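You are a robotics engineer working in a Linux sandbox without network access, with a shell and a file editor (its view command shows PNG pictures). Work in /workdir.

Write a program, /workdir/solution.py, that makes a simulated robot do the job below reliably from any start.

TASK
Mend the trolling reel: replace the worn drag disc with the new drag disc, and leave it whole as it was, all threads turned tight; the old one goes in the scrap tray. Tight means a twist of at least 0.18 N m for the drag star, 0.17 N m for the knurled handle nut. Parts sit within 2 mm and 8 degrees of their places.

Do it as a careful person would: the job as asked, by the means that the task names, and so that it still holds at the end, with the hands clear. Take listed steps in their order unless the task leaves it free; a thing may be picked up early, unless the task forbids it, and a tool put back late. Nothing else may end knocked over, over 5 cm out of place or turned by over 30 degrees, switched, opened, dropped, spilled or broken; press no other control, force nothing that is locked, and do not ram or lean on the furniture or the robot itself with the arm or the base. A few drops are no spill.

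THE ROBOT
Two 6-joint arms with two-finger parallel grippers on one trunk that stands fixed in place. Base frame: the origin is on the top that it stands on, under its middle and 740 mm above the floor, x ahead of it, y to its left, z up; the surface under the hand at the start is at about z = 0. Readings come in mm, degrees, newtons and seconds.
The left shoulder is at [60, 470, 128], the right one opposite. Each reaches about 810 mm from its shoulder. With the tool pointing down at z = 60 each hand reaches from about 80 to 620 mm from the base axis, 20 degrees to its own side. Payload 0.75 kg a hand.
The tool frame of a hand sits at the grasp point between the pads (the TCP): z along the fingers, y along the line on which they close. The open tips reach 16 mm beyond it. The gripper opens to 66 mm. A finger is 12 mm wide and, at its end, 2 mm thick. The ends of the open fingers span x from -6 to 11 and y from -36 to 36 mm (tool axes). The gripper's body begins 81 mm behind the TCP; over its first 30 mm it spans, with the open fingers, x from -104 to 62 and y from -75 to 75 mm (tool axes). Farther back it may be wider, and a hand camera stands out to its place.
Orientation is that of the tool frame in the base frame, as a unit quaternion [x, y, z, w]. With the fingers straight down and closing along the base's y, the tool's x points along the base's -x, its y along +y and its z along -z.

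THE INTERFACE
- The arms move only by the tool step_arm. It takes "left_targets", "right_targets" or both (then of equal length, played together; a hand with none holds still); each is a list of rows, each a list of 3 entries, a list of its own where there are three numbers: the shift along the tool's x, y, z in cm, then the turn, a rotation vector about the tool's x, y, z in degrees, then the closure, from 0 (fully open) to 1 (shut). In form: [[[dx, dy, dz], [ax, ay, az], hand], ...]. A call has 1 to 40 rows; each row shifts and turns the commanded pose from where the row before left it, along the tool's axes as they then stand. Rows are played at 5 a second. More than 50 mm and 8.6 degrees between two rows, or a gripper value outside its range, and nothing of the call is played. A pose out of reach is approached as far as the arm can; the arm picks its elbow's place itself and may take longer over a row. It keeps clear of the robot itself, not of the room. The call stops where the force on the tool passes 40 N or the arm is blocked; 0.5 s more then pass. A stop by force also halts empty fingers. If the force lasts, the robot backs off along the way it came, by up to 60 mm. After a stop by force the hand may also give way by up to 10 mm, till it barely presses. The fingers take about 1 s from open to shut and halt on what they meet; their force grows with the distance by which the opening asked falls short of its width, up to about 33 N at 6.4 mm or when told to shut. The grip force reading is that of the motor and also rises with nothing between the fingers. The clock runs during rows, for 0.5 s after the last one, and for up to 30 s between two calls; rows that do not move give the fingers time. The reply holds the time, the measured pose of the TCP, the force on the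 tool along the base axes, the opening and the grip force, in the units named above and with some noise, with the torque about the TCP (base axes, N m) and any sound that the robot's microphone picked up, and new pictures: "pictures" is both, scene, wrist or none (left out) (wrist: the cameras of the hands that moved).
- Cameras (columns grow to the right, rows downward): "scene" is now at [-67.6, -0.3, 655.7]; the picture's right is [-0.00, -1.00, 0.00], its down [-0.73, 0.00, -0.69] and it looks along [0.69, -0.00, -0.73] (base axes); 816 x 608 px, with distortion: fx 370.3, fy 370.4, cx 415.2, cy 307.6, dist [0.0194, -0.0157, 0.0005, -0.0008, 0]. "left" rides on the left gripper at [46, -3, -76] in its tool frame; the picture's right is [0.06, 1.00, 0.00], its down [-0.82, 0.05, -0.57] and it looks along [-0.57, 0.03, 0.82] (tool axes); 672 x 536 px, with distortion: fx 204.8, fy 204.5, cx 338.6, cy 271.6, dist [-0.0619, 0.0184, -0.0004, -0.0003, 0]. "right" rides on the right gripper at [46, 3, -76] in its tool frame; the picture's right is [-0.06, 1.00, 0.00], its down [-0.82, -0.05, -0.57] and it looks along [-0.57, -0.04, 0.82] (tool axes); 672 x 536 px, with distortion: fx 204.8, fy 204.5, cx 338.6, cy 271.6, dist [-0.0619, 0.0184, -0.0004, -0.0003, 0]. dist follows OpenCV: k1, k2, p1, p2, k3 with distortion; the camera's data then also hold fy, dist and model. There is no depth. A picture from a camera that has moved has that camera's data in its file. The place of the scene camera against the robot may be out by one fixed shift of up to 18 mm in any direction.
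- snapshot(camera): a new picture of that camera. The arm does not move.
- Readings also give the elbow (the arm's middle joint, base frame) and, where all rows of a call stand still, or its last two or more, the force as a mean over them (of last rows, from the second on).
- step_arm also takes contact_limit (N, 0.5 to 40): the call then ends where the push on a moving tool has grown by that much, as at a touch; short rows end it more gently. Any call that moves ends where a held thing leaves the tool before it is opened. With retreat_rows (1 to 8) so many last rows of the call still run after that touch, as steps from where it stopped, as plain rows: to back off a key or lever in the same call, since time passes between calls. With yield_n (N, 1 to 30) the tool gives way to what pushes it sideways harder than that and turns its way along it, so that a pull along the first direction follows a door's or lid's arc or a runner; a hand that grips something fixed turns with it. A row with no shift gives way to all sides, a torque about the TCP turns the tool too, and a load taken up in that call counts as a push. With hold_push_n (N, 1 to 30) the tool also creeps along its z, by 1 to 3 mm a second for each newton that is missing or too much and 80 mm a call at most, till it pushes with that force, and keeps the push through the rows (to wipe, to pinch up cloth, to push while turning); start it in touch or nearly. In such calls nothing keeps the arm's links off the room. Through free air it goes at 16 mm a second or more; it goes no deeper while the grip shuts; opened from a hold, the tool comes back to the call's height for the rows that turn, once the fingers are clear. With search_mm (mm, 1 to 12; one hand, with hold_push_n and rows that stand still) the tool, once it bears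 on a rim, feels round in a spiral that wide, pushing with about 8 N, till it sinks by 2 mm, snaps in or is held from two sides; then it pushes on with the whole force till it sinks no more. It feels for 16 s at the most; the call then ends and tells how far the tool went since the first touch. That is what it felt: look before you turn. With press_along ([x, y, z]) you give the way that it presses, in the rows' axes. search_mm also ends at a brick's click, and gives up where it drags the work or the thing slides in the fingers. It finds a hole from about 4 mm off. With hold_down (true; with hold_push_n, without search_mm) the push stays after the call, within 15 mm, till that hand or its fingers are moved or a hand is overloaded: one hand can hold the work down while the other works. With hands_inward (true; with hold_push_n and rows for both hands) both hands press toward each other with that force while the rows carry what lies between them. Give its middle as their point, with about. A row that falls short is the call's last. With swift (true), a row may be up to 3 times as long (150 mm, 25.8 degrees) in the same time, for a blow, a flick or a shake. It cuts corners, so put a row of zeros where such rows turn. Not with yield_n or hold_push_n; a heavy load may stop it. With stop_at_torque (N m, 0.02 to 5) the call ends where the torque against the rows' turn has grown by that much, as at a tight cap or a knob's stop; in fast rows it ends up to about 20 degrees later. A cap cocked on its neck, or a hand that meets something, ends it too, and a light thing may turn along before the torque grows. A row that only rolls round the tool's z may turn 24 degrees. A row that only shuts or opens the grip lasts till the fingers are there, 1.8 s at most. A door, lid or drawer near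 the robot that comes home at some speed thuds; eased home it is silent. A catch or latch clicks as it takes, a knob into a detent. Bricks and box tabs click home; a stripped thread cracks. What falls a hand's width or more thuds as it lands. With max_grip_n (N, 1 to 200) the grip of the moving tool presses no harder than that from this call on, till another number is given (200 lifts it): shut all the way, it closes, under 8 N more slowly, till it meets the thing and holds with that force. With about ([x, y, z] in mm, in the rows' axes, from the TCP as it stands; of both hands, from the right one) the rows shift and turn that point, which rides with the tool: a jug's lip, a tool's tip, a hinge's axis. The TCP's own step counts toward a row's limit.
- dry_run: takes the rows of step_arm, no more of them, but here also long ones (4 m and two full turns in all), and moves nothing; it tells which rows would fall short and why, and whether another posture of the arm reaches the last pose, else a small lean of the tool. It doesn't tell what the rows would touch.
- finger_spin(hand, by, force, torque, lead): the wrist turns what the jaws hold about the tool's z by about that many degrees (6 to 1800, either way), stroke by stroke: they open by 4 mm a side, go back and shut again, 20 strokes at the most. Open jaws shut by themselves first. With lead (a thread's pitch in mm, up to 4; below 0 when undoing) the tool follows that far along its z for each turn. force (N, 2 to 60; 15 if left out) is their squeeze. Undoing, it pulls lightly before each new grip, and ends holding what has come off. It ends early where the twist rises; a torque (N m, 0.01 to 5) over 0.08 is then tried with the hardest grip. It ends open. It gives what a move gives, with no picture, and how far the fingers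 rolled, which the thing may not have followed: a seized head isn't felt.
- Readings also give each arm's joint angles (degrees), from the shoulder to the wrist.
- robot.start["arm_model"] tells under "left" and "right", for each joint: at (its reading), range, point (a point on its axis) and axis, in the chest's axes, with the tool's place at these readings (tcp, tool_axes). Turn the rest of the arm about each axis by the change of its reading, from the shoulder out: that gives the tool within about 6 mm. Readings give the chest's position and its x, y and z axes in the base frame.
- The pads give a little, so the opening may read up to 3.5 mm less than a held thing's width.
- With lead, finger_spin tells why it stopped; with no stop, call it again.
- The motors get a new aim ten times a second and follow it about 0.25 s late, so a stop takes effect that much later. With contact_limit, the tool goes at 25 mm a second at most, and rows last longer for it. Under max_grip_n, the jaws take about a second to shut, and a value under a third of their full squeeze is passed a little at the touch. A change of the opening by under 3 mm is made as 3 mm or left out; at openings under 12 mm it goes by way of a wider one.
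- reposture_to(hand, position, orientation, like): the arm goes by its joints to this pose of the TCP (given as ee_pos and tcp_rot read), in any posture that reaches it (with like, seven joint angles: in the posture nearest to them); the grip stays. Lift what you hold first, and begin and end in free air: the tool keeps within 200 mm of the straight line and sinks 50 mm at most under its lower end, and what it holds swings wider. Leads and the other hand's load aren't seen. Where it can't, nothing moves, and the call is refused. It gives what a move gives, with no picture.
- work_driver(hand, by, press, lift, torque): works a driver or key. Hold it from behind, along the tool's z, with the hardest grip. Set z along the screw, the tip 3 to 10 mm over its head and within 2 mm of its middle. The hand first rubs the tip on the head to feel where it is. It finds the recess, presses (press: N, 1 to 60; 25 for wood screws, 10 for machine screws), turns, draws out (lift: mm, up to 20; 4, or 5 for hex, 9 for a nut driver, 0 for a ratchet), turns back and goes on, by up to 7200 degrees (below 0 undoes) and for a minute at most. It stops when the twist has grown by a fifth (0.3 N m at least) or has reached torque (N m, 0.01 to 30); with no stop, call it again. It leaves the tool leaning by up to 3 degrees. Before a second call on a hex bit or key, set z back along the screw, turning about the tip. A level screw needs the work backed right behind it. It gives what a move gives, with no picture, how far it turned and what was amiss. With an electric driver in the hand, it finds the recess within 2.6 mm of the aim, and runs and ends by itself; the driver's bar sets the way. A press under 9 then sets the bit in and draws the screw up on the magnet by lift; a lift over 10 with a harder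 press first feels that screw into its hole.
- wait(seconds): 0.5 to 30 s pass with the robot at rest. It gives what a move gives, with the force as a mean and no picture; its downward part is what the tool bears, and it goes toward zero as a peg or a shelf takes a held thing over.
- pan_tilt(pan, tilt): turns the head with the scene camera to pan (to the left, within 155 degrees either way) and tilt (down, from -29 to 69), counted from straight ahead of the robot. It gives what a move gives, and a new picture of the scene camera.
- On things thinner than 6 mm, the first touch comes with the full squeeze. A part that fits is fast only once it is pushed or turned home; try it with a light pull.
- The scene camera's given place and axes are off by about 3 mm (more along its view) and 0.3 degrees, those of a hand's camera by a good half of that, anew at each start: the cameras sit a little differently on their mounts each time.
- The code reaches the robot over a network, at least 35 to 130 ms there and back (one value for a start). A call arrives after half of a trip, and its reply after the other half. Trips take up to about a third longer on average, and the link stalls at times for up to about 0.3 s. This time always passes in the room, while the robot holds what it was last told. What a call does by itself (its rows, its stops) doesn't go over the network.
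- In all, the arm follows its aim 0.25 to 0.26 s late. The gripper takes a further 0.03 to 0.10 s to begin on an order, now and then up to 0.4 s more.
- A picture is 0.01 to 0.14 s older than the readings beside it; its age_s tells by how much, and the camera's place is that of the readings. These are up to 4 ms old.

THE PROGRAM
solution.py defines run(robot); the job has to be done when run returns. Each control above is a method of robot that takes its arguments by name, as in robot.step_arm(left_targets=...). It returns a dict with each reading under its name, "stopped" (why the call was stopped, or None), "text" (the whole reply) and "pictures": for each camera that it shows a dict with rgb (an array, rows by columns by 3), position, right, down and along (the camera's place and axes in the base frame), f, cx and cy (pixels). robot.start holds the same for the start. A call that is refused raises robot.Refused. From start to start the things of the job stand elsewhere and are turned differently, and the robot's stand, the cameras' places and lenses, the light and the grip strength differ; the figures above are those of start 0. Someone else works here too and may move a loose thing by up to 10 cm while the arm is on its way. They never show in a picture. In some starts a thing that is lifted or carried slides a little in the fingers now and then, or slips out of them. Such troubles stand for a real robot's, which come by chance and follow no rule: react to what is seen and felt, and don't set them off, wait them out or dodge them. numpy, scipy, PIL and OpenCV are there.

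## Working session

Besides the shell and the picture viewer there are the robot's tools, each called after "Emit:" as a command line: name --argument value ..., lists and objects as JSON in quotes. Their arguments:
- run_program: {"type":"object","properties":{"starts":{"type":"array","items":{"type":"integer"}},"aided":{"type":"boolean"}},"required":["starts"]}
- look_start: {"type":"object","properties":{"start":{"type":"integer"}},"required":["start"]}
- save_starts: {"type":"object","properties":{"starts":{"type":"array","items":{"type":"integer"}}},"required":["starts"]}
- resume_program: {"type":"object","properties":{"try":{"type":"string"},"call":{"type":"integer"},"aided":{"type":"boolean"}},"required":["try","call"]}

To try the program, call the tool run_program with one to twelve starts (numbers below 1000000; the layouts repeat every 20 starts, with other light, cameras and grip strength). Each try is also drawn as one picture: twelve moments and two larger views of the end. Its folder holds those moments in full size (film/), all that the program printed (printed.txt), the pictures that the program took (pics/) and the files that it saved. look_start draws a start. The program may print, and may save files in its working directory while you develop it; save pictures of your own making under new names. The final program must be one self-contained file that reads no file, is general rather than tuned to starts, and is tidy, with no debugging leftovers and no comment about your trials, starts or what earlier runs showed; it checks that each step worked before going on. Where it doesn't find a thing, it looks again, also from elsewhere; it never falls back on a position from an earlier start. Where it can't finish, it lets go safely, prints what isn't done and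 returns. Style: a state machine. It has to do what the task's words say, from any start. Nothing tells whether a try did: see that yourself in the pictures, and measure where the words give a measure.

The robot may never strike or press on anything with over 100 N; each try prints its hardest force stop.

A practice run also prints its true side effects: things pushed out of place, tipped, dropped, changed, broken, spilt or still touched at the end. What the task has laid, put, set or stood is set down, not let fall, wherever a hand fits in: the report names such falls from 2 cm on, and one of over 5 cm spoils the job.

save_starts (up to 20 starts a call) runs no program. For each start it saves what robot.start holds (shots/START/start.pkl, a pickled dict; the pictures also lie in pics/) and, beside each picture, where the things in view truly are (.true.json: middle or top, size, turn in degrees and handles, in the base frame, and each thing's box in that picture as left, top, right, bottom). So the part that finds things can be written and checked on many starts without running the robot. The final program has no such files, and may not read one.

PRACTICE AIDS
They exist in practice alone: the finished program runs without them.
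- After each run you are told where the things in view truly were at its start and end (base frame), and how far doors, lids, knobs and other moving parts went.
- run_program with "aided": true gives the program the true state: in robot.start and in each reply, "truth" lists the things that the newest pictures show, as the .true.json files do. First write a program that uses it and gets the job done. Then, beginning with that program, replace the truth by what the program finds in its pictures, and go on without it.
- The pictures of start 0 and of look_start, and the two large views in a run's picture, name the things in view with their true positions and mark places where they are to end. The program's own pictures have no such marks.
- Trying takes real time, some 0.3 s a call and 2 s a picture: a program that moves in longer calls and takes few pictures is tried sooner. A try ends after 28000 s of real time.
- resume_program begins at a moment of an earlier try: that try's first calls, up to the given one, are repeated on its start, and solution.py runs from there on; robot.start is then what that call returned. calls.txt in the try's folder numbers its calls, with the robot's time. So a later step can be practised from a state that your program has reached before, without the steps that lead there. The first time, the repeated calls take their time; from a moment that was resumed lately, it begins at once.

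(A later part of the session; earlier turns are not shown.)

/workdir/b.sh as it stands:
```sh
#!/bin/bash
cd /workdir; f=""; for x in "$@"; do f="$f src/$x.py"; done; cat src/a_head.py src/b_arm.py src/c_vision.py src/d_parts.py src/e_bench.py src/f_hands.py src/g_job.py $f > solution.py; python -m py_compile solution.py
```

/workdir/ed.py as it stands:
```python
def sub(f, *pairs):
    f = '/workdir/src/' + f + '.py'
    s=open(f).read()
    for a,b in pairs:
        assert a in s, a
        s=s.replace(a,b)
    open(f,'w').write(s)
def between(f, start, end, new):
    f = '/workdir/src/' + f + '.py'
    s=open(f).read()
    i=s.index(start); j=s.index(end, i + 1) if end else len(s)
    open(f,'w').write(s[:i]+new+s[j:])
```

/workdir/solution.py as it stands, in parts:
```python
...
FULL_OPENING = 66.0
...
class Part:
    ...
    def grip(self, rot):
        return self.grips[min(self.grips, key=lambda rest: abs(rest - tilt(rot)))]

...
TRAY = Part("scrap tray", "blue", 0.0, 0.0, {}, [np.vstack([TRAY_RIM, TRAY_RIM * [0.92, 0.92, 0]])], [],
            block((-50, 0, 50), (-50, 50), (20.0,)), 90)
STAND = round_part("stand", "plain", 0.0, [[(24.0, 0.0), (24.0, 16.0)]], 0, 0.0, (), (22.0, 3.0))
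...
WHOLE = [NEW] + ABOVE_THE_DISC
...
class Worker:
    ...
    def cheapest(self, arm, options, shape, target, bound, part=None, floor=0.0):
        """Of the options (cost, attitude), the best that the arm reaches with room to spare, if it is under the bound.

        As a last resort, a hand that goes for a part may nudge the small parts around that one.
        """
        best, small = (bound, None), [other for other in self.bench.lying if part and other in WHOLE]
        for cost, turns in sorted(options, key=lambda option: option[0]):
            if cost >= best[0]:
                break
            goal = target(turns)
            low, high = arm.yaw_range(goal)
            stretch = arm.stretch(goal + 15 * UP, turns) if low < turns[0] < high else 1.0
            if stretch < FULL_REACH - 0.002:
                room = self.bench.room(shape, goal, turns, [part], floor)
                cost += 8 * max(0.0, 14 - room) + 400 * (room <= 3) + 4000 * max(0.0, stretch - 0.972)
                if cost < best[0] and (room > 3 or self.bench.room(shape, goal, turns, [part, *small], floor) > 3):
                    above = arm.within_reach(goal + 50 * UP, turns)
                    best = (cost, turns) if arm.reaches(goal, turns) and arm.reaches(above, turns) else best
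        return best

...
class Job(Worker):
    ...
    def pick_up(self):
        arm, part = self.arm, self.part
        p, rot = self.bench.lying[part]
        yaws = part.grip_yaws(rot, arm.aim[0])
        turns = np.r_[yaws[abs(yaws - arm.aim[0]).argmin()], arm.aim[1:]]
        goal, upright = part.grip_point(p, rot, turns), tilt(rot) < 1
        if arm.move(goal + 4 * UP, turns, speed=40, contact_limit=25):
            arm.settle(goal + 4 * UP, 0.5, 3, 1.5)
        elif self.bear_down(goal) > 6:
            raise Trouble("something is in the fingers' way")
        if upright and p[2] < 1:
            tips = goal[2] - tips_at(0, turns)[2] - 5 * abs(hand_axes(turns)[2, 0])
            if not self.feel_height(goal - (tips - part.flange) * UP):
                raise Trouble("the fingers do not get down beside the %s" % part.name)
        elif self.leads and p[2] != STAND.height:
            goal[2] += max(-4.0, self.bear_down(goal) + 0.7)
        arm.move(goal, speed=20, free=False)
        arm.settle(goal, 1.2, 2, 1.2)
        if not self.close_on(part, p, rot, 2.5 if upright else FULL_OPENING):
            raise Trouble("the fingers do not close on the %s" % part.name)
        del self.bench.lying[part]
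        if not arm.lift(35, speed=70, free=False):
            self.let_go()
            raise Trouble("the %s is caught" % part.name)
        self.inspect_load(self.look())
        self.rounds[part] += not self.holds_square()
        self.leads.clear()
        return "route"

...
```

```bash
cd /workdir; cat src/g_job.py | tail -n +331
```

```text
        self.leads.clear()
        return "route"

    # ------------------------------------------------------------ putting together

    def put_on(self):
        arm, part, bench = self.arm, self.part, self.bench
        axis = bench.reel.axis
        yaw = arm.yaw_range(axis(0))[1] if part.turns else 0.0
        if part is CRANK:
            veer = wrap(bench.crank_yaw - heading(DOWN @ arm.hold[1]) - arm.bearing(axis(0)))
            yaw = arm.bearing(axis(0)) + (veer if abs(veer) < 155 else wrap(veer, 180))
        self.travel(self.hand_for(axis(SHAFT_TOP + 20), yaw), yaw)
        self.inspect_load(self.look())
        if not self.holds_square():
            self.rounds[part] += 1
            return "park"
        if part is CRANK:
            arm.aim = attitude(yaw + wrap(bench.crank_yaw - heading(DOWN @ arm.hold[1]) - yaw, 180))
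        self.attempts += 1
        nudge = about_z(135 * self.attempts)[:, 0] * 1.2 * (self.attempts > 2)
        goal = self.hand_for(axis(SHAFT_TOP + 4) + nudge)
        arm.move(goal, speed=50)
        arm.settle(goal)
        arm.sounds.clear()
        if self.bear_down(self.hand_for(axis(part.seat + part.turns) + nudge)) > 4.5:
            raise Trouble("the %s does not go down the shaft" % part.name)
        self.last_seen = axis(part.seat + part.turns)
        if part.turns:
            return "screw"
        arm.lift(0.3, free=False)
        self.let_go()
        return "press_home" if part is COVER else "withdraw"

    def press_home(self):
        """Push the cover onto its catch with both fingertips."""
        arm = self.arm
        top = tips_at(self.bench.reel.axis(COVER.seat + COVER.height), arm.aim)
        arm.move(top + 8 * UP)
        arm.set_opening(34)
        arm.settle(top + 5 * UP)
        for depth in range(3, 22, 2):
            if any("snap" in sound for sound in arm.sounds) or arm.force[2] > 33:
                break
            arm.move(top - depth * UP, speed=20, free=False, still=2)
        arm.move(top + 3 * UP, speed=40, free=False)
        if not any("snap" in sound for sound in arm.sounds):
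            raise Trouble("the gear cover does not snap home")
        return "withdraw"

    def screw(self):
        arm, part, reel = self.arm, self.part, self.bench.reel
        low = arm.yaw_range(reel.foot)[0]
        rot, turned = about_z(heading(arm.held()[1])), 0.0
        for stroke in range(int(part.turns * 2) + 6):
            before = arm.yaw()
            brisk = max(0.0, min(before - low, 360 * (part.turns - 0.5) - turned))
            free = brisk < 10 or arm.roll(-brisk, -brisk / 360, stop_at_torque=0.12)
            if free and arm.yaw() - low > 10:
                free = arm.roll(low - arm.yaw(), (low - arm.yaw()) / 360, 8.0, stop_at_torque=0.12)
            tight = not free and self.tighten(low - 10)
            turned += before - arm.yaw()
            if tight and turned < 360 * (part.turns - 1):
                raise Trouble("the %s jams on its thread" % part.name)
            if tight:
                self.let_go()
                return "withdraw"
            if stroke == 0 and self.comes_away():
                raise Trouble("the %s does not take its thread" % part.name)
            p = reel.axis(part.seat + max(0.0, part.turns - turned / 360))
            rot = self.grip_anew(p, about_z(arm.yaw() - before) @ rot, 1)
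        raise Trouble("the %s does not get tight" % part.name)

    def tighten(self, last_yaw):
        """Turn on in small steps until the twist, less the wrist's own friction, is well above what is asked."""
        arm, twists = self.arm, []
        while arm.yaw() > last_yaw and len(twists) < 25:
            arm.roll(-2.5, still=2)
            twists.append(-arm.twist - np.mean(arm.idle_twists))
            if len(twists) > 1 and min(twists[-2:]) > 1.6 * self.part.tight:
                return True
        return False

    def withdraw(self):
        arm = self.arm
        arm.lift(20)
        self.look()
        arm.move(arm.position() * FLAT + CRUISE * UP, speed=100)
        self.bench.fitted.append(self.part)
        self.attempts = 0
        return "decide"

    # ------------------------------------------------------------ when a step has not worked

    def recover(self):
        """Keep the part if it is still held and free to move; otherwise clear the hand and look for it."""
        arm, axis = self.arm, self.bench.reel.axis
        if arm.load:
            (p, self.last_axes), grip = arm.held(), arm.grip
            on_shaft = length((p - axis(0)) * FLAT) < 25 and p[2] < SHAFT_TOP + 10
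            self.last_seen = axis(p[2]) if on_shaft else p
            if arm.still_holds():
                if not on_shaft:
                    return "route"
                if self.part not in self.bench.fitted and arm.grip > grip - 3 and self.comes_away():
                    self.lift_off()
                    return self.try_otherwise()
                self.let_go()
            else:
                self.fallen.add(self.part)
        return "search"

    def try_otherwise(self):
        """A part that will not go on is gripped anew; if it has had a fall, it is taken to be upside down."""
        if self.attempts % 3 != 2:
            return "route"
        self.upside_down = self.part in self.fallen and self.part in (STAR, NUT, COVER)
        return "park"

    def search(self):
        """Find the part anew, on the shaft or lying somewhere; the next grip has to prove that it is there."""
        part, bench = self.part, self.bench
        self.rounds[part] += 1
        if self.rounds[part] > MOST_ROUNDS:
            return "give_up"
        self.use(self.arm if self.arm.calibrated else self.main)
        bench.lying.pop(part, None)
        bench.fitted = [other for other in bench.fitted if other is not part]
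        self.margin = WARY_MARGIN
        self.loose = self.search_shaft()
        found = self.loose or self.search_bench()
        if found is None:
            self.rounds[part] += MOST_ROUNDS // 2
            self.leads.clear()
            raise Trouble("the %s is not to be found" % part.name)
        self.margin = MARGIN
        p, rot = found
        if part is CRANK and rot[:, 0] @ self.last_axes[:, 0] < 0:
            rot = rot @ about_z(180)
        self.leads.append((p, rot))
        if self.loose:
            self.loose = p, rot
            bench.fitted.append(part)
            return "take_off"
        if self.upside_down or part.blind and abs(rot[2, 2]) < 0.5 and rot[:, 2] @ self.last_axes[:, 2] < -0.6:
            p, rot = part.overturned(p, rot)
        self.upside_down = False
        bench.lay(part, p, rot)
        if part is WORN and bench.in_tray(WORN):
            return "decide"
        return "decide" if tilt(rot) < 1 and length(p - self.last_seen) < 15 else "fetch"

    def search_shaft(self):
        """The part's pose on the shaft, if it is seen there or was last there, and grips have not disproved it."""
        part, axis = self.part, self.bench.reel.axis
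        off_axis = length((self.last_seen - axis(0)) * FLAT)
        tries = sum(length((p - axis(0)) * FLAT) < 1e-6 for p, _ in self.leads)
        if off_axis > 60 or self.last_seen[2] < 80 or tries > 2:
            return None
        self.use(self.main)
        view = self.peer(axis(0), CRUISE, 40 - 45 * tries)
        heights = np.arange(part.seat, SHAFT_TOP + 1, 2.0) if view else []
        merit, p, rot = best_of([found for z in heights for found in part.sight(view, axis(z), 1, 0, ON_SHAFT)])
        rested = np.clip(self.last_seen[2], part.seat, part.seat + part.turns)
        if merit > 1.15:
            return axis(p[2] if tries == 1 else rested), about_z(heading(rot))
        return (axis(rested), self.bench.seat(part)[1]) if off_axis < 12 and not tries else None

    def search_bench(self):
        """The part's pose by the first sure second sighting, or else by the best one; near its last place first."""
        spots = [self.last_seen * FLAT + [87 * i, 100 * (j + i % 2 / 2), 0] for i in range(-6, 7) for j in range(-11, 12)]
        spots = sorted((p for p in spots if 60 < p[0] < 560 and abs(p[1]) < 600), key=lambda p: length(p - self.last_seen))
        count = sum(length((p - self.last_seen) * FLAT) < 220 for p in spots)
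        near, near_again = itertools.tee(self.sweep(spots[:count]))
        examined, best = [], best_of([])
        for views, spread, tilts in ((near, LEVEL, None), (near_again, ASKEW, LEANING), (self.sweep(spots[count:]), LEVEL, None)):
            for spot, view in views:
                earlier = list(examined)
                for merit, p, rot in sorted(self.likenesses(view, spot, 70, spread, tilts), key=lambda entry: -entry[0])[:4]:
                    middle = self.part.middle(p, rot)
                    if tilts and self.bench.clearance(middle[None] * FLAT) > self.part.reach + 10:
                        continue
                    if not tilts and any(length(middle - other) < 15 for other in earlier):
                        best = best_of([best, (merit, *self.bench.settled(self.part, p, rot))])
                    elif merit > LIKELY and all(length(middle - other) > 15 for other in examined):
                        examined.append(middle)
                        best = best_of([best, self.examine(merit, p, rot)])
                    if best[0] > SURE:
                        return best[1:]
            if best[0] > LIKELY:
                return best[1:]
        return None

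    def sweep(self, spots):
        """Pictures of the spots, by the working arm as far as it gets and then by the other."""
        for arm in (self.arm, self.other(self.arm)):
            left_out = []
            for spot in spots:
                view = None
                if length(arm.within_reach(spot + 110 * UP) - spot - 110 * UP) < 60:
                    self.use(arm)
                    view = self.peer(spot, 105)
                if view:
                    yield spot, view
                else:
                    left_out.append(spot)
            spots = left_out

    def likenesses(self, view, spot, radius, spread=LEVEL, tilts=None):
        """Merit and pose of what looks like the part, in any way that it could lie near the spot."""
        part, bench = self.part, self.bench

        def disproved(p, rot):
            return sum(length(part.middle(p, rot) - part.middle(*lead)) < 10 and abs(tilt(rot) - tilt(lead[1])) < 45
                       for lead in self.leads) > 1

        return [(merit + part.odds.get(rest, 0.0), p, rot)
                for level in bench.levels(spot, radius + part.reach / 2, part) for rest in tilts or part.grips
                for merit, p, rot in part.sight(view, spot * FLAT + level * UP, radius, rest, spread)
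                if bench.bears(part, p, rot) and not disproved(p, rot)]

    def examine(self, merit, p, rot):
        """Look closely, from other sides, at what seems to be the part; gives the best merit and pose."""
        part, bench = self.part, self.bench
        middle, found, looks = part.middle(p, rot), [], 0
        for view in filter(None, (self.peer(middle, middle[2] + 60, veer) for veer in (35, -40))):
            looks += 1
            found += [(merit, *bench.settled(part, p, rot)) for merit, p, rot in self.likenesses(view, middle, 20)]
            if bench.clearance(middle[None] * FLAT) < part.reach + 10:
                found += [(merit - 0.1, p, rot) for merit, p, rot in self.likenesses(view, middle, 20, ASKEW)]
                if best_of(found)[0] < SURE:
                    leaning = LEANING + [135, 158] * (180 in part.grips)
                    found += [(merit - 0.12, p, rot) for merit, p, rot in self.likenesses(view, middle, 20, ASKEW, leaning)]
            if part is WORN:
                self.find_tray(view)
        return best_of(found) if looks else (merit - 0.3, *bench.settled(part, p, rot))

    # ------------------------------------------------------------ the end

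    def inspect(self):
        """See that the worn disc still lies in the tray."""
        self.part, self.inspected = WORN, True
        self.rest()
        view = self.overlook(*HEAD_POSES[0])
        seen = self.find_tray(view)
        self.last_seen = self.bench.lying[TRAY][0] + TRAY_FLOOR * UP
        merit, p, rot = best_of(WORN.sight(view, self.last_seen, 35))
        if not seen or merit < 1.0:
            return "search"
        self.bench.lay(WORN, p, rot)
        return "decide"

    def finish(self):
        self.rest()
        print("The new drag disc is fitted, the threads are tight and the worn disc lies in the scrap tray.")

    def give_up(self):
        """Set down what is held, take the hand clear and tell what is left undone."""
        arm, bench = self.arm, self.bench
        for step in (self.recover, self.park, self.put_down_here, self.rest) if bench else ():
            try:
                if arm.load or step == self.rest:
                    step()
            except (Trouble, self.robot.Refused):
                continue
        fitted = bench.fitted[:len(bench.fitted) - bool(self.loose)] if bench else [WORN]
        undone = ["the %s is not refitted" % part.name for part in WHOLE if part not in fitted]
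        undone += ["the worn disc is not in the scrap tray"] * (not bench or not bench.in_tray(WORN))
        print("Stopped, because %s. Not done: %s." % (self.reason, "; ".join(undone) or "the last check"))

    def put_down_here(self):
        try:
            self.bear_down(self.hand_for(self.arm.held()[0] * FLAT))
        finally:
            self.let_go()


def run(robot):
    Job(robot).run()
```

```bash
cd /workdir; cat src/a_head.py src/e_bench.py
```

```text
"""Replaces the drag disc of a trolling reel.

The parts on the shaft are taken off from the top and set down on the bench, the worn disc goes in the scrap tray,
and the new disc and the other parts go back on in reverse order. Lengths are in mm, angles in degrees.
"""

import itertools

import cv2
import numpy as np
from scipy.spatial.transform import Rotation

DOWN = np.diag([-1.0, 1.0, -1.0])
UP = np.array([0.0, 0.0, 1.0])
FLAT = np.array([1.0, 1.0, 0.0])
TIP = 16.0
PAD = 3.0
FULL_OPENING = 66.0


class Trouble(Exception):
    """A step did not work."""


def turn(vector):
    return Rotation.from_rotvec(vector, degrees=True).as_matrix()


def angles(matrix):
    return Rotation.from_matrix(matrix).as_rotvec(degrees=True)


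def about_z(degrees):
    return turn([0.0, 0.0, degrees])


def wrap(degrees, period=360.0):
    return (degrees + period / 2) % period - period / 2


def attitude(turns):
    """A hand's attitude: its yaw, then its lean about the level x and y. A number alone is a yaw without lean."""
    return np.r_[turns, 0.0, 0.0][:3]


def hand_axes(turns):
    yaw, *lean = attitude(turns)
    return about_z(yaw) @ turn([*lean, 0.0]) @ DOWN


def tips_at(point, turns):
    """Where the TCP has to be for the middle between the fingertips to be at the point."""
    return point - hand_axes(turns) @ [PAD, 0.0, TIP]


def heading(rot):
    return float(np.degrees(np.arctan2(rot[1, 0], rot[0, 0])))


def tilt(rot):
    return float(np.degrees(np.arccos(np.clip(rot[2, 2], -1, 1))))


def lever(arm):
    """How the end of a lever shifts for each degree that it is turned about x, y and z."""
    return np.cross(np.eye(3), arm).T * np.pi / 180


def square_up(matrix):
    u, _, v = np.linalg.svd(matrix)
    return u @ v


def length(vector):
    return float(np.linalg.norm(vector))


# ---------------------------------------------------------------- room to move

CRUISE, CEILING = 205.0, 300.0
MARGIN, WARY_MARGIN = 14.0, 35.0
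HEAD_POST = [(0, 0, 0, 0, 0, 72, 55), (0, 0, 0, 0, 0, 55, 700)]
FINGER_GIRTH = np.array([(-55, -25, 35, 42), (-40, -16, 25, 25), (-20, -10, 19, 10), (0, -6, 13, 5), (TIP, -3, 9, 2.5)])
GRIPPER_BODY = np.vstack([block(np.linspace(30, 66, 4), np.linspace(-25, 25, 4), (-60,)),
                          block(np.linspace(-104, 62, 11), np.linspace(-75, 75, 10), (-81,)),
                          block((-104, -50, 0, 62), (-75, -25, 25, 75), (-120,)),
                          ring(60.0, -170.0, n=12), ring(60.0, -220.0, n=12)])


def hand_shape(width):
    """Points on the outside of the hand, in the tool frame."""
    points = [GRIPPER_BODY]
    for z in np.linspace(-55, TIP, 10):
        back, front, thickness = (np.interp(z, FINGER_GIRTH[:, 0], FINGER_GIRTH[:, k]) for k in (1, 2, 3))
        sideways = width / 2 + np.array([0, thickness / 2, thickness])
        points.append(block(np.linspace(back, front, 3), np.r_[sideways, -sideways], (z,)))
    return np.vstack(points)


def find_leaflet(view):
    """The pose of the standing leaflet's lower edge, found by that edge and the print behind it; or None."""
    soft = cv2.GaussianBlur(view.image.mean(-1), (0, 0), 0.7)
    printed = (np.hypot(cv2.Sobel(soft, -1, 1, 0), cv2.Sobel(soft, -1, 0, 1)) > 0.35).astype(np.float32)
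    flat = np.stack([*np.meshgrid(np.arange(250, 800, 3.0), np.arange(-720, 720, 3.0)), np.zeros((480, 184))], -1)
    best, found = 0.45, None
    for yaw in range(-30, 31, 2):
        grid = flat @ about_z(yaw).T
        pixels = view.project(grid)
        level, busy = view.sample(pixels, soft), cv2.blur(view.sample(pixels, printed), (12, 1))
        rise = np.clip(np.roll(level, -2, 1) - np.roll(level, 1, 1), -0.15, 0.15) / 0.15
        score = cv2.blur(rise + np.roll(busy, -16, 1) - 2 * np.roll(busy, 9, 1), (1, 140))[:, 16:-30]
        _, value, _, (column, row) = cv2.minMaxLoc(score)
        if value > best:
            best, found = value, (grid[row, column + 16], about_z(yaw))
    return found


def gaps(points, boxes):
    """For each point and each box: how far the point is beside the box, and how far above it."""
    dx, dy = points[:, :1] - boxes[:, 0], points[:, 1:2] - boxes[:, 1]
    c, s = np.cos(np.radians(boxes[:, 2])), np.sin(np.radians(boxes[:, 2]))
    along, across = abs(c * dx + s * dy) - boxes[:, 3], abs(c * dy - s * dx) - boxes[:, 4]
    beside = np.hypot(np.maximum(along, 0), np.maximum(across, 0)) + np.minimum(np.maximum(along, across), 0)
    return beside - boxes[:, 5], points[:, 2:] - boxes[:, 6]


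class Bench:
    """What is known of where things are: the reel, the parts on its shaft, and the things that lie about."""

    def __init__(self, reel, feet):
        self.reel, self.feet = reel, feet
        self.fitted = [WORN] + ABOVE_THE_DISC
        self.lying = {}
        self.leaflet = None
        self.crank_yaw = reel.yaw - 90

    def seat(self, part):
        return self.reel.axis(part.seat), about_z(self.crank_yaw if part is CRANK else self.reel.yaw)

    def lay(self, part, p, rot):
        self.lying[part] = p, rot
        if part is NEW and p[2] == STAND.height:
            self.lying[STAND] = p * FLAT, np.eye(3)

    def in_tray(self, part):
        if part not in self.lying:
            return False
        p, rot = self.lying[TRAY]
        return abs((part.middle(*self.lying[part]) - p) @ rot).max() < 36 and part.middle(*self.lying[part])[2] < 25

    def supports(self, but=()):
        """What a part could lie on, as upright boxes: x, y, yaw, half length, half width, corner radius, height."""
        boxes = [(36.5, 0, 85, 70.5, 0, 10), (36.5, 0, 12, 92, 0, 10), (*CAGE, 0, 0, 54, 88), (0, 0, 0, 0, 22, WORN.seat)]
        rows = [(*self.reel.place([x, y, 0])[:2], self.reel.yaw, *size) for x, y, *size in boxes]
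        for part, (p, rot) in [*((part, self.seat(part)) for part in self.fitted), *self.lying.items()]:
            if part is TRAY:
                rows += [(*p[:2], heading(rot), 46, 46, 9, TRAY_FLOOR)]
            elif part not in but:
                size = (51, 0, 10 + 6 * abs(rot[2, 1])) if part is CRANK else (0, 0, part.reach)
                top = part.body(p, rot)[:, 2].max()
                if part is CRANK and tilt(rot) < 5 and part in self.lying:
                    rows += [(*(p + rot[:, 0] * x)[:2], 0, 0, 0, 10, top) for x in (-51.5, 51.5)]
                    top = p[2] + 7
                rows += [(*part.middle(p, rot)[:2], heading(rot), *size, top)]
        return np.array(rows)

    def obstacles(self, but=()):
        rows = [(*self.reel.place([88, 0, 0])[:2], self.reel.yaw, 20, 64, 0, 66), (*self.reel.foot[:2], 0, 0, 0, 12, SHAFT_TOP)]
        if TRAY in self.lying:
            p, rot = self.lying[TRAY]
            rows += [(*(p + rot @ about_z(k)[:, 1] * 51)[:2], heading(rot) + k, 50, 0, 4, 22) for k in range(0, 360, 90)]
        if self.leaflet:
            p, rot = self.leaflet
            rows += [(*(p + rot[:, 0] * (92 + 0.45 * z))[:2], heading(rot), 100, 220, 0, z + 30) for z in range(0, 250, 30)]
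        rows += [(*foot[:2], 0, 0, 0, *size) for foot in self.feet for size in ((105, 40), (72, 190))]
        return np.vstack([self.supports(but), rows, HEAD_POST])

    def clearance(self, points, but=(), floor=0.0):
        boxes = self.obstacles(but)
        return float(np.maximum(*gaps(points, boxes[boxes[:, 6] > floor])).min())

    def room(self, shape, p, turns, but=(), floor=0.0):
        """How far the shape stays from all that rises above the floor, and the gripper's body from the bench."""
        points = shape @ hand_axes(turns).T + p
        return min(self.clearance(points, but, floor + 2.5), points[:len(GRIPPER_BODY), 2].min() - 3)

    def room_at_post(self, shape, p, turns):
        return self.clearance(shape @ hand_axes(turns).T + p, floor=CEILING)

    def least_height(self, shape, p, turns, margin, floor, post_margin=MARGIN):
        """How high the TCP has to be over p for the shape to clear everything by the margin, and the bench by `floor`."""
        points = shape @ hand_axes(turns).T + p * FLAT
        beside, above = gaps(points, self.obstacles())
        margins = np.r_[np.full(beside.shape[1] - 1, margin), post_margin]
        return float(max(np.where(beside < margins, margins - above, 0.0).max(), floor - points[:, 2].min()))

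    def levels(self, spot, radius, part):
        """The heights on which the part could lie within the radius of the spot."""
        beside, above = gaps(spot[None] * FLAT, self.supports())
        heights = np.r_[0.0, STAND.height * (part is NEW), -above[beside < radius]]
        return [z for z in np.unique(heights) if not ((heights < z) & (heights > z - 3.5)).any()]

    def settled(self, part, p, rot):
        """The pose of rest that is nearest to the given one."""
        rest = min(part.grips, key=lambda rest: abs(rest - tilt(rot)))
        middle, rested = part.middle(p, rot), about_z(heading(rot)) @ turn([rest, 0, 0])
        levels = self.levels(middle, part.reach, part)
        level = min(levels, key=lambda z: abs(z - part.body(p, rot)[:, 2].min()))
        return (middle - part.middle(0, rested)) * FLAT + (level - part.body(0, rested)[:, 2].min()) * UP, rested

    def bears(self, part, p, rot):
        """Whether the part could lie at this pose: on something, and not inside anything."""
        body, middle = part.body(p, rot), part.middle(p, rot)
        beside, above = gaps(np.vstack([body, middle]), self.supports())
        resting = body[:, 2].min() < 7 + STAND.height * (part is NEW) or ((beside < 2) & (above < 7)).any()
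        return resting and self.clearance(middle[None]) > -3
```

```bash
cd /workdir; cat src/d_parts.py
```

```text
# ---------------------------------------------------------------- the loose parts


def tints(c):
    r, g, b = c[..., 0], c[..., 1], c[..., 2]
    total, span = r + g + b + 1e-3, c.max(-1) - c.min(-1)
    return {"red": (r > 0.46 * total) & (g - b < 0.25 * (r - b)),
            "yellow": (r - b > 0.1 * total) & (g - b > 0.55 * (r - b)),
            "orange": (r - b > 0.14 * total) & (g - b > 0.25 * (r - b)) & (g - b < 0.65 * (r - b)) & (total > 1.2),
            "blue": b - r > 0.1 * total,
            "dull": (total < 1.9) & (span < 0.12 * total + 0.03) & (b - r < 0.05 * total),
            "black": (total < 1.55) & (span < 0.08 * total + 0.03),
            "plain": (span < 0.14 * total + 0.03) & (total > 0.6)}


LEVEL = (10, 10, 1.0, 0.3, 0.3, 8)
ASKEW = (10, 10, 2.5, 6, 6, 8)
IN_HAND = (5, 5, 2, 3, 3, 8)
ON_SHAFT = (1.0, 1.0, 1.0, 0.3, 0.3, 8)


class Part:
    """A loose part, in its own frame: the origin is the middle of its underside.

    seat: height of that underside on the reel; tips: height of the fingertips above it in a grip;
    grips: for each tilt (about x) in which it can lie, where the pads take it (x, z) and its width there;
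    solids and rims: what gives its edges from above (underside and flank: from there); face: points that show its tint;
    period: the turn after which it looks the same (0 if round); odds: what a tilt adds to a likeness in a search.
    """

    def __init__(self, name, tint, seat, tips, grips, solids, rims, face, period=0):
        self.name, self.tint, self.seat, self.tips, self.grips = name, tint, seat, tips, grips
        self.solids, self.rims, self.face, self.period = solids, rims, face, period
        self.underside, self.flank = (solids, [rim * [1, 1, 0, 1, 1, 1] for rim in rims]), []
        self.patches, self.odds = [(tint, face, 0.45)], {}
        self.points = np.vstack([*(solid[::2] for solid in solids), *(rim[::3, :3] for rim in rims + self.underside[1])])
        self.height = self.points[:, 2].max()
        self.reach = np.linalg.norm(self.points[:, :2], axis=1).max()
        self.turns = self.tight = self.flange = 0.0
        self.blind = False

    def body(self, p, rot):
        return self.points @ rot.T + p

    def middle(self, p, rot):
        return p + rot[:, 2] * self.height / 2

    def overturned(self, p, rot):
        return p + rot[:, 2] * self.height, rot @ turn([0, 180, 0])

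    def grip(self, rot):
        return self.grips[min(self.grips, key=lambda rest: abs(rest - tilt(rot)))]

    def opening(self, rot):
        return min(FULL_OPENING, self.grip(rot)[2] + 16)

    def grip_point(self, p, rot, turns):
        """Where the TCP has to be for a grip, in that attitude, on the part at this pose."""
        x, z, _ = self.grip(rot)
        middle, axes = p + rot @ [x, 0.0, z], hand_axes(turns)
        lowest = self.body(p, rot)[:, 2].min() + min(self.tips, 1.0) + 5 * abs(axes[2, 0])
        depth = min(z - self.tips if tilt(rot) < 45 else 7.0, (lowest - middle[2]) / axes[2, 2])
        return tips_at(middle + depth * axes[:, 2], turns)

    def grip_yaws(self, rot, preferred):
        """The yaws of the hand that fit the part in this pose."""
        if abs(tilt(rot) - 90) < (45 if self.period else 68):
            first, step = np.degrees(np.arctan2(rot[1, 2], rot[0, 2])), 180
        else:
            first, step = (heading(rot), self.period) if self.period else (preferred, 15)
        return wrap(first, step) + np.arange(-360, 361, step)

    def chain(self, view, p, rot, gap=2.0):
        """The edges that the view would show of the part at this pose, in the part's frame."""
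        camera = rot.T @ (view.p - p), rot.T @ view.rot
        solids, rims = self.underside if camera[0][2] < 0 else (self.solids, self.rims)
        if solids and abs(camera[0][2] - self.height / 2) < (0.8 * abs(camera[0][1]) if self.flank else self.height / 2 + 5):
            rims = [rim * ([1, np.sign(camera[0][1]), 1] * 2) for rim in self.flank]
        return np.vstack([silhouette(view, solid, camera, gap) for solid in solids] + rims), camera

    def fit(self, view, p, rot, spread, reaches=(3, 2, 1.5)):
        """Fits the edges, from a pose near by; gives the pose, and for each point of them whether it was found."""
        pivot, x = self.middle(p, rot), np.zeros(6)

        def pose(x):
            return pivot + x[:3] + turn(x[3:]) @ (p - pivot), turn(x[3:]) @ rot

        for reach in reaches:
            chain, camera = self.chain(view, *pose(x))
            points, pixels, normals = traced_edges(view, chain, camera)
            shown = view.shows(pixels)
            if shown.sum() < max(12, 0.35 * len(pixels)):
                return p, rot, np.zeros(len(pixels) + 1, bool)
            points, pixels, normals = points[shown], pixels[shown], normals[shown]
            offsets, change = sharpest_edges(view, pixels, normals, reach)
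            edges, weight = pixels + normals * offsets[:, None], np.clip(change / 0.04, 0, 1)

            def residual(x):
                at, axes = pose(x)
                return ((view.project(points @ axes.T + at) - edges) * normals).sum(1) * weight

            x, _, errors = robust_fit(residual, spread, reach / 3, x)
        return *pose(x), (abs(errors) < 0.7 * weight) & (change > 0.02)

    def has_tint(self, view, p, rot):
        for tint, points, share in self.patches:
            pixels = view.project(points @ rot.T + p)
            seen = tints(view.sample(pixels[None])[0])[tint][view.shows(pixels)]
            if seen.mean() < share if len(seen) else points is self.face:
                return False
        return True

    def right_way_round(self, view, p, rot):
        """The pose, turned end for end if the end in sight gainsays it: a blind bore shows dark, and only from below."""
        camera = rot.T @ (view.p - self.middle(p, rot))
        if not self.blind or abs(camera[2]) < 0.7 * length(camera):
            return p, rot
        top = camera[2] > 0
        inner, outer = (view.project(lathe([(r, top * self.height) for r in radii], n=16) @ rot.T + p)
                        for radii in ((1.0, 2.2, 3.4), (7.0,)))
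        bore, face = (np.percentile(view.sample(pixels[None]).mean(-1), 15) for pixels in (inner, outer))
        return self.overturned(p, rot) if (bore < 0.45 * face if top else bore > 0.85 * face) else (p, rot)

    def locate(self, view, p, rot, radius, spread=LEVEL):
        """The pose of the part, within the radius of the given one and turned about as that is; or None."""
        veers = np.arange(-3, 4) * (5 if radius < 25 else 10) if self.period or tilt(rot) > 20 else [0]
        merit, *pose = best_of(self.match(view, p, radius, [(np.zeros(3), about_z(veer) @ rot) for veer in veers], spread))
        return pose if merit > 0.8 else None

    def sight(self, view, spot, radius, rest=0, spread=LEVEL):
        """Likenesses (merit, position, axes) of the part, lying at that tilt and any yaw, at the spot's height."""
        spins = np.arange(4) * self.period / 4 if self.period and rest and rest not in self.grips else [0]
        yaws = range(0, 360 if rest % 180 else self.period or 1, 6 if self.period and len(spins) == 1 else 15)
        rots = [about_z(yaw) @ turn([rest, 0, 0]) @ about_z(spin) for yaw in yaws for spin in spins]
        poses = [(-self.middle(0, rot) * FLAT - self.body(0, rot)[:, 2].min() * UP, rot) for rot in rots]
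        return self.match(view, spot, radius, poses, spread)

    def match(self, view, spot, radius, poses, spread):
        found = []
        for score, p, rot in self.candidates(view, spot, radius, poses)[:4]:
            p, rot, edges = self.fit(view, p, rot, spread)
            if self.has_tint(view, p, rot):
                found.append((score + edges.mean(), *self.right_way_round(view, p, rot)))
        return found

    def candidates(self, view, spot, radius, poses):
        """Where, within the radius, the picture's edges run as the part's would in one of the poses; the best first."""
        level, found = spot[2] + poses[0][0][2] + (self.face @ poses[0][1][2]).mean(), []
        steps = np.arange(-np.ceil((radius - 26) / 50), (radius + 24) / 50) * 50.0
        for tile in (spot + [dx, dy, 0] for dx in steps for dy in steps if np.hypot(dx, dy) < radius + 30):
            if (tile - view.p) @ view.rot[:, 2] < 0.4 * length(tile - view.p):
                continue
            gap = max(0.5, 0.8 * length(tile - view.p) / view.matrix[0, 0], self.reach / 60)
            half, span = int((self.reach + self.height) / gap) + 2, int(min(radius, 26) / gap) + 1
            axis = np.arange(-half - span, half + span + 1) * gap
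            grid = np.stack([*np.meshgrid(tile[0] + axis, tile[1] + axis), np.full((len(axis),) * 2, level)], -1)
            pixels = view.project(grid)
            free = (view.sample(pixels, view.free) > 0.99).astype(np.float32)
            patch = view.sample(pixels)
            if free.mean() < 0.2 or (tints(patch)[self.tint] * free).sum() * gap ** 2 < 0.4 * self.reach ** 2:
                continue
            field = edge_field(patch) * free[..., None]
            best = (0.0,)
            for offset, rot in poses:
                chain = self.chain(view, tile + offset, rot)[0]
                ends = [(chain[:, :3] + k * chain[:, 3:]) @ rot.T + tile + offset - view.p for k in (0, 0.05)]
                flat, ahead = (view.p[:2] + e[:, :2] * (level - view.p[2]) / e[:, 2:] - tile[:2] for e in ends)
                twice = 2 * np.arctan2(*(ahead - flat).T[::-1])
                cells = np.clip(np.round(flat / gap).astype(int) + half, 0, 2 * half)
                stamp = np.zeros((2 * half + 1, 2 * half + 1, 3), np.float32)
                np.add.at(stamp, (cells[:, 1], cells[:, 0]), np.c_[-np.cos(twice), -np.sin(twice), np.ones(len(twice))])
                count = cv2.matchTemplate(free, stamp[..., 2].copy(), cv2.TM_CCORR)
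                score = cv2.matchTemplate(field, stamp[..., :2].copy(), cv2.TM_CCORR) / np.maximum(count, 0.6 * len(twice) + 1)
                _, value, _, cell = cv2.minMaxLoc(score)
                if value > best[0]:
                    best = value, tile + offset + np.r_[(np.array(cell) - span) * gap, 0], rot
            if best[0] > 0.2:
                found.append(best)
        return sorted(found, key=lambda entry: -entry[0])


def best_of(likenesses):
    return max(likenesses, key=lambda entry: entry[0], default=(0.0, None, None))


def edge_field(patch):
    """Per pixel, the doubled angle of the colour gradient, as a vector of length up to one."""
    patch = cv2.GaussianBlur(np.sqrt(np.minimum(patch, 1.6) + 0.05), (0, 0), 0.8)
    gx, gy = (cv2.Sobel(patch, cv2.CV_32F, i, 1 - i, scale=1 / 8) for i in (1, 0))
    xx, yy, xy = ((a * b).mean(-1) for a, b in ((gx, gx), (gy, gy), (gx, gy)))
    return np.stack([xx - yy, 2 * xy], -1) / (xx + yy + 0.015 ** 2)[..., None]


def bore(radius, z):
    return [trace(ring(radius, z, n=28), 2.0)] if radius else []


def round_part(name, tint, seat, profiles, hole, tips, grip, face, rests=(0, 90)):
    return Part(name, tint, seat, tips, {rest: (0.0, *grip) for rest in rests},
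                [lathe(profile, n=40) for profile in profiles], bore(hole, profiles[-1][-1][1]), ring(*face, n=24))


STAR_ARM = [(9.6, -5.5), (25.6, -3.6), (28.3, 0.0), (25.6, 3.6)]
STAR_RIM = [about_z(60 * k + 30) @ [x, y, 9.0] for k in range(6) for x, y in STAR_ARM]
CRANK_RIMS = [trace([(x0, y, 5.2), (x1, y, 5.2)], 2.0, False) for x0, x1 in ((-40, -15), (15, 40)) for y in (-6.4, 6.4)]
CRANK_RIMS += [trace([(-x, -y, 7.0), (x, -y, 7.0), (x, y, 7.0), (-x, y, 7.0)], 1.0, margin=1.0)
               for x, y in ((11, 9.2), (4.2, 3.5))]
CRANK_KNOBS = [lathe([(4.0, 8.0), (6.8, 11.5), (8.4, 24.0), (5.6, 30.0)], (x, 0.0), 20) for x in (-51.5, 51.5)]

NUT = round_part("handle nut", "yellow", 152.0, [[(12.3, 0.0), (12.3, 12.0), (9.5, 16.0)]], 0, 3.5, (7.0, 23.5),
                 (7.0, 16.0), (0, 90, 180))
CRANK = Part("crank", "plain", 145.0, 0.8, {0: (0.0, 3.5, 17.8), 92: (51.5, 24.0, 15.6)},
             CRANK_KNOBS, CRANK_RIMS, block((-35, -25, -8, 8, 25, 35), (-3.0, 3.0), (7.0,)), 180)
STAR = Part("drag star", "plain", 134.0, 0.8, {0: (0.0, 4.5, 55.0)}, [],
            [trace(STAR_RIM, 1.5, margin=0.7), *bore(5.4, 9.0)], ring(15.0, 9.0, n=12)[1::2], 60)
SPACER = round_part("spacer sleeve", "plain", 122.0, [[(9.0, 0.0), (9.0, 12.0)]], 5.5, 1.0, (6.0, 16.8), (7.2, 12.0))
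SPRING = round_part("spring stack", "blue", 114.0, [[(12.0, 0.0), (12.0, 8.0)]], 5.5, 0.5, (4.0, 22.8), (8.7, 8.0))
COVER = round_part("gear cover", "red", 88.0, [[(27.0, 0.0), (27.0, 20.0), (25.0, 22.0)]], 9.7, 6.0, (11.0, 52.8),
                   (17.0, 22.0), (0, 90, 180))
PLATE = round_part("pressure plate", "plain", 102.0, [[(18.7, 0.0), (18.7, 4.0)], [(9.0, 4.0), (9.0, 12.0)]], 5.5, 5.0,
                   (8.5, 16.8), (14.0, 4.0), (0,))
WORN = round_part("worn disc", "dull", 96.0, [[(18.8, 0.0), (18.8, 6.0)]], 5.3, 0.8, (3.0, 36.5), (12.0, 6.0))
NEW = round_part("new disc", "orange", 96.0, [[(18.8, 0.0), (18.8, 6.0)]], 5.3, 0.5, (3.0, 36.5), (12.0, 6.0))

TRAY_RIM = np.vstack([ring(9.0, 22.0, (46 * x, 46 * y), 16)[4 * k:4 * k + 5 if k < 3 else None]
                      for k, (x, y) in enumerate(((1, 1), (-1, 1), (-1, -1), (1, -1)))])
TRAY = Part("scrap tray", "blue", 0.0, 0.0, {}, [np.vstack([TRAY_RIM, TRAY_RIM * [0.92, 0.92, 0]])], [],
            block((-50, 0, 50), (-50, 50), (20.0,)), 90)
STAND = round_part("stand", "plain", 0.0, [[(24.0, 0.0), (24.0, 16.0)]], 0, 0.0, (), (22.0, 3.0))
TRAY_FLOOR = 4.0

NUT.turns, NUT.tight, NUT.blind = 6.3, 0.17, True
STAR.turns, STAR.tight = 3.0, 0.18
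PLATE.flange = 4.0
PLATE.grips.update(dict.fromkeys((90, 180), (0.0, 2.0, 36.3)))
NUT.underside = NUT.solids, bore(4.0, 0.0)
COVER.underside = COVER.solids, bore(9.7, 20.0)
PLATE.underside = PLATE.solids[:1], bore(5.5, 0.0)
CRANK.flank = [trace([(x0, 6.4, z), (x0 + 40, 6.4, z)], 2.0, False) for x0 in (-54, 14) for z in (1.6, 5.0)]
CRANK.flank += [trace([(-11.2, 9.2, 0), (11.2, 9.2, 0), (11.2, 9.2, 7), (-11.2, 9.2, 7)], 1.5, margin=1.0)]
CRANK.patches += [("black", block((-54.5, -48.5, 48.5, 54.5), (-3, 3), (13, 19, 25)), 0.28)]
STAR.odds, CRANK.odds = {0: 0.1}, {0: 0.05, 92: 0.15}
PLATE.odds = WORN.odds = NEW.odds = {90: -0.3, 180: -0.3}
ABOVE_THE_DISC = [PLATE, COVER, SPRING, SPACER, STAR, CRANK, NUT]
WHOLE = [NEW] + ABOVE_THE_DISC
```

```bash
cd /workdir; cp -r src keep/src_e27; cat > e28.py <<'EOF'
from ed import *
sub('f_hands',
    ("As a last resort, a hand that goes for a part may nudge the small parts around that one.",
     "As a last resort, a hand that goes for a part may nudge the loose things around that one."),
    ("best, small = (bound, None), [other for other in self.bench.lying if part and other in WHOLE]",
     "best, loose = (bound, None), [other for other in self.bench.lying if part and other is not STAND]"),
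    ("[part, *small]", "[part, *loose]"))
sub('e_bench', ("        if TRAY in self.lying:\n            p, rot = self.lying[TRAY]\n            rows +=",
                "        if TRAY in self.lying and TRAY not in but:\n            p, rot = self.lying[TRAY]\n            rows +="))
sub('g_job', ("2.5 if upright else FULL_OPENING", "2.5 if upright else part.grip(rot)[2] / 2"))
EOF
python e28.py; cat r.sh; cat sl.sh; cat an.sh; ./r.sh 060_start364 350 None "name == 'fetch' and job.part is NEW"; tail -c 600 solution.py
```

```text
#!/bin/bash
# usage: r.sh run call [state] [stop-expression] [extra files]
cd /workdir
echo "CFG.update(resume=('$1', $2), state=${3:-None}, stop=lambda job, name: ${4:-False})" > src/y_cfg.py
./b.sh z_debug y_cfg "${@:5}"
#!/bin/bash
# short log: states, drops, finds, troubles
grep -h '^== \|DROP\|FOUND\|RAISED\|on shaft\|TEXT\|UNSETTLED\|FORCE\|MOVED\|END\|Error' /workdir/runs/$1/log.txt | grep -v "heard: snap\|the torque" | awk '/^== (take_off|park|fetch|pick_up|put_on|withdraw|screw|press_home|hand_over|scrap|recover)/{s=s" "$2":"$3; next} {if(s!="")print "  .."s; s=""; print}' | cut -c1-${2:-170}
#!/bin/bash
# anomalies of a batch
for d in /workdir/runs/$1_start*; do b=$(basename $d); echo "--- $b parks $(grep -c '^== park' $d/log.txt) $(grep END $d/log.txt)"; ./sl.sh $b ${2:-170} | grep -v '^  \.\.\|heard: pop\|== survey\|== inspect\|== finish\|^END' | head -${3:-14}; done
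f 'centre' in t}
            JOB = unflat(o, robot, {})
            for a in JOB.arms: a.read(robot.start)
            JOB.run(CFG['state'] or state)
        else:
            JOB = Job(robot); JOB.run()
    except Halt: pass
    except Exception: log(traceback.format_exc()); print(traceback.format_exc()[-90:])
    finally:
        log('END call', robot.n, 't', robot.t); pickle.dump(SHOTS, open('shots.pkl', 'wb'))
Job.last_axes = np.eye(3)
Job.fallen = set()
Job.upside_down = False
CFG.update(resume=('060_start364', 350), state=None, stop=lambda job, name: name == 'fetch' and job.part is NEW)
```

Emit:
resume_program --try "060_start364" --call 350 --aided true

```text
start 364: the program ran to its end; ended at 717 s after 100 calls; force stops 0; side effects: none; picture: runs/063_start364/film.png
truly, at the start (base frame, mm): new drag disc middle [356.0, -13.0, 19.0], turned -66.0 degrees; drag spring stack middle [300.0, 150.0, 118.0], turned -90.0 degrees; crank handle middle [300.0, 150.0, 160.0], turned -90.0 degrees; gear cover middle [300.0, 150.0, 99.0], turned -90.0 degrees; drag star middle [300.0, 150.0, 138.0], turned -90.0 degrees; knurled handle nut middle [300.0, 150.0, 160.0], turned -90.0 degrees; scrap tray top [367.0, -166.0, 4.0], turned -61.0 degrees; leaflet middle [535.0, 182.0, 133.0], turned -90.0 degrees; white stand middle [356.0, -13.0, 8.0], turned -66.0 degrees; scrap tray middle [367.0, -166.0, 11.0], turned -61.0 degrees
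truly, at the end (base frame, mm): main gear middle [300.0, 150.0, 92.0], turned -90.0 degrees; new drag disc middle [356.0, -13.0, 19.0], turned -66.0 degrees; pressure plate middle [313.0, 430.0, 6.0], turned -90.0 degrees; drag spring stack middle [313.0, 358.0, 4.0], turned -90.0 degrees; spacer sleeve middle [313.0, 301.0, 6.0], turned -90.0 degrees; crank handle middle [362.0, 346.0, 15.0], turned -90.0 degrees; gear cover middle [243.0, 277.0, 11.0], turned -90.0 degrees; drag star middle [360.0, 519.0, 5.0], turned 16.0 degrees; knurled handle nut middle [372.0, 450.0, 8.0], turned -21.0 degrees; worn drag disc middle [378.0, -192.0, 7.0], turned 154.0 degrees; scrap tray top [378.0, -192.0, 4.0], turned -65.0 degrees; scrap tray middle [378.0, -192.0, 11.0], turned -65.0 degrees; white stand middle [356.0, -13.0, 8.0], turned -66.0 degrees; reel grease tub middle [720.0, -370.0, 23.0], turned -90.0 degrees; leaflet middle [535.0, 182.0, 133.0], turned -90.0 degrees
```

```bash
cd /workdir; ./sl.sh 063_start364 200 | head -30
```

```text
== search worn disc [right] call 350 t 0
    on shaft #-1 None true [344 -109 -5] yaw -95 tilt 61
  FOUND 0.00 [ 349.2 -101.5   12.4] tilt 44 yaw -135 true [344 -109 -5] yaw -95 tilt 61
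  .. fetch:worn pick_up:worn
    UNSETTLED [2.4 1.1 8.3] p [ 351.6 -102.3   38.9] lean [1.2 0.4] yaw -61.3 w 52.5 f [ 2.2  2.2 19.8] tw -0.19
  RAISED Trouble('the fingers do not close on the worn disc') p [ 349.3 -102.4   40. ] lean [0.6 0. ] yaw -61.2 w 52.2 f [ 0.9  1.1 -0.1] tw 0.06
  .. recover:worn
== search worn disc [right] call 414 t 658
    on shaft #23 None 0.83 | 0.97 true [344 -109 -5] yaw -95 tilt 61
    MOVED scrap tray [367.0, -166.0, 11.0] [378.0, -192.0, 11.0]
  FOUND 0.00 [ 354.  -105.8    0. ] tilt 0 yaw 2 true [350 -115 0] yaw -76 tilt 0
  .. fetch:worn pick_up:worn scrap:worn fetch:new
END call 450 t 717.0
```

```bash
cd /workdir; cp -r src keep/src_e28; ./b.sh; cp solution.py keep/solution_e28.py; awk 'length > 130 {print FILENAME": "FNR": "length}' solution.py; ./b.sh z_debug; grep -n "^CFG" solution.py; df -h /workdir | tail -1
```

```text
/dev/vda        252G   25G   57G  31% /
```

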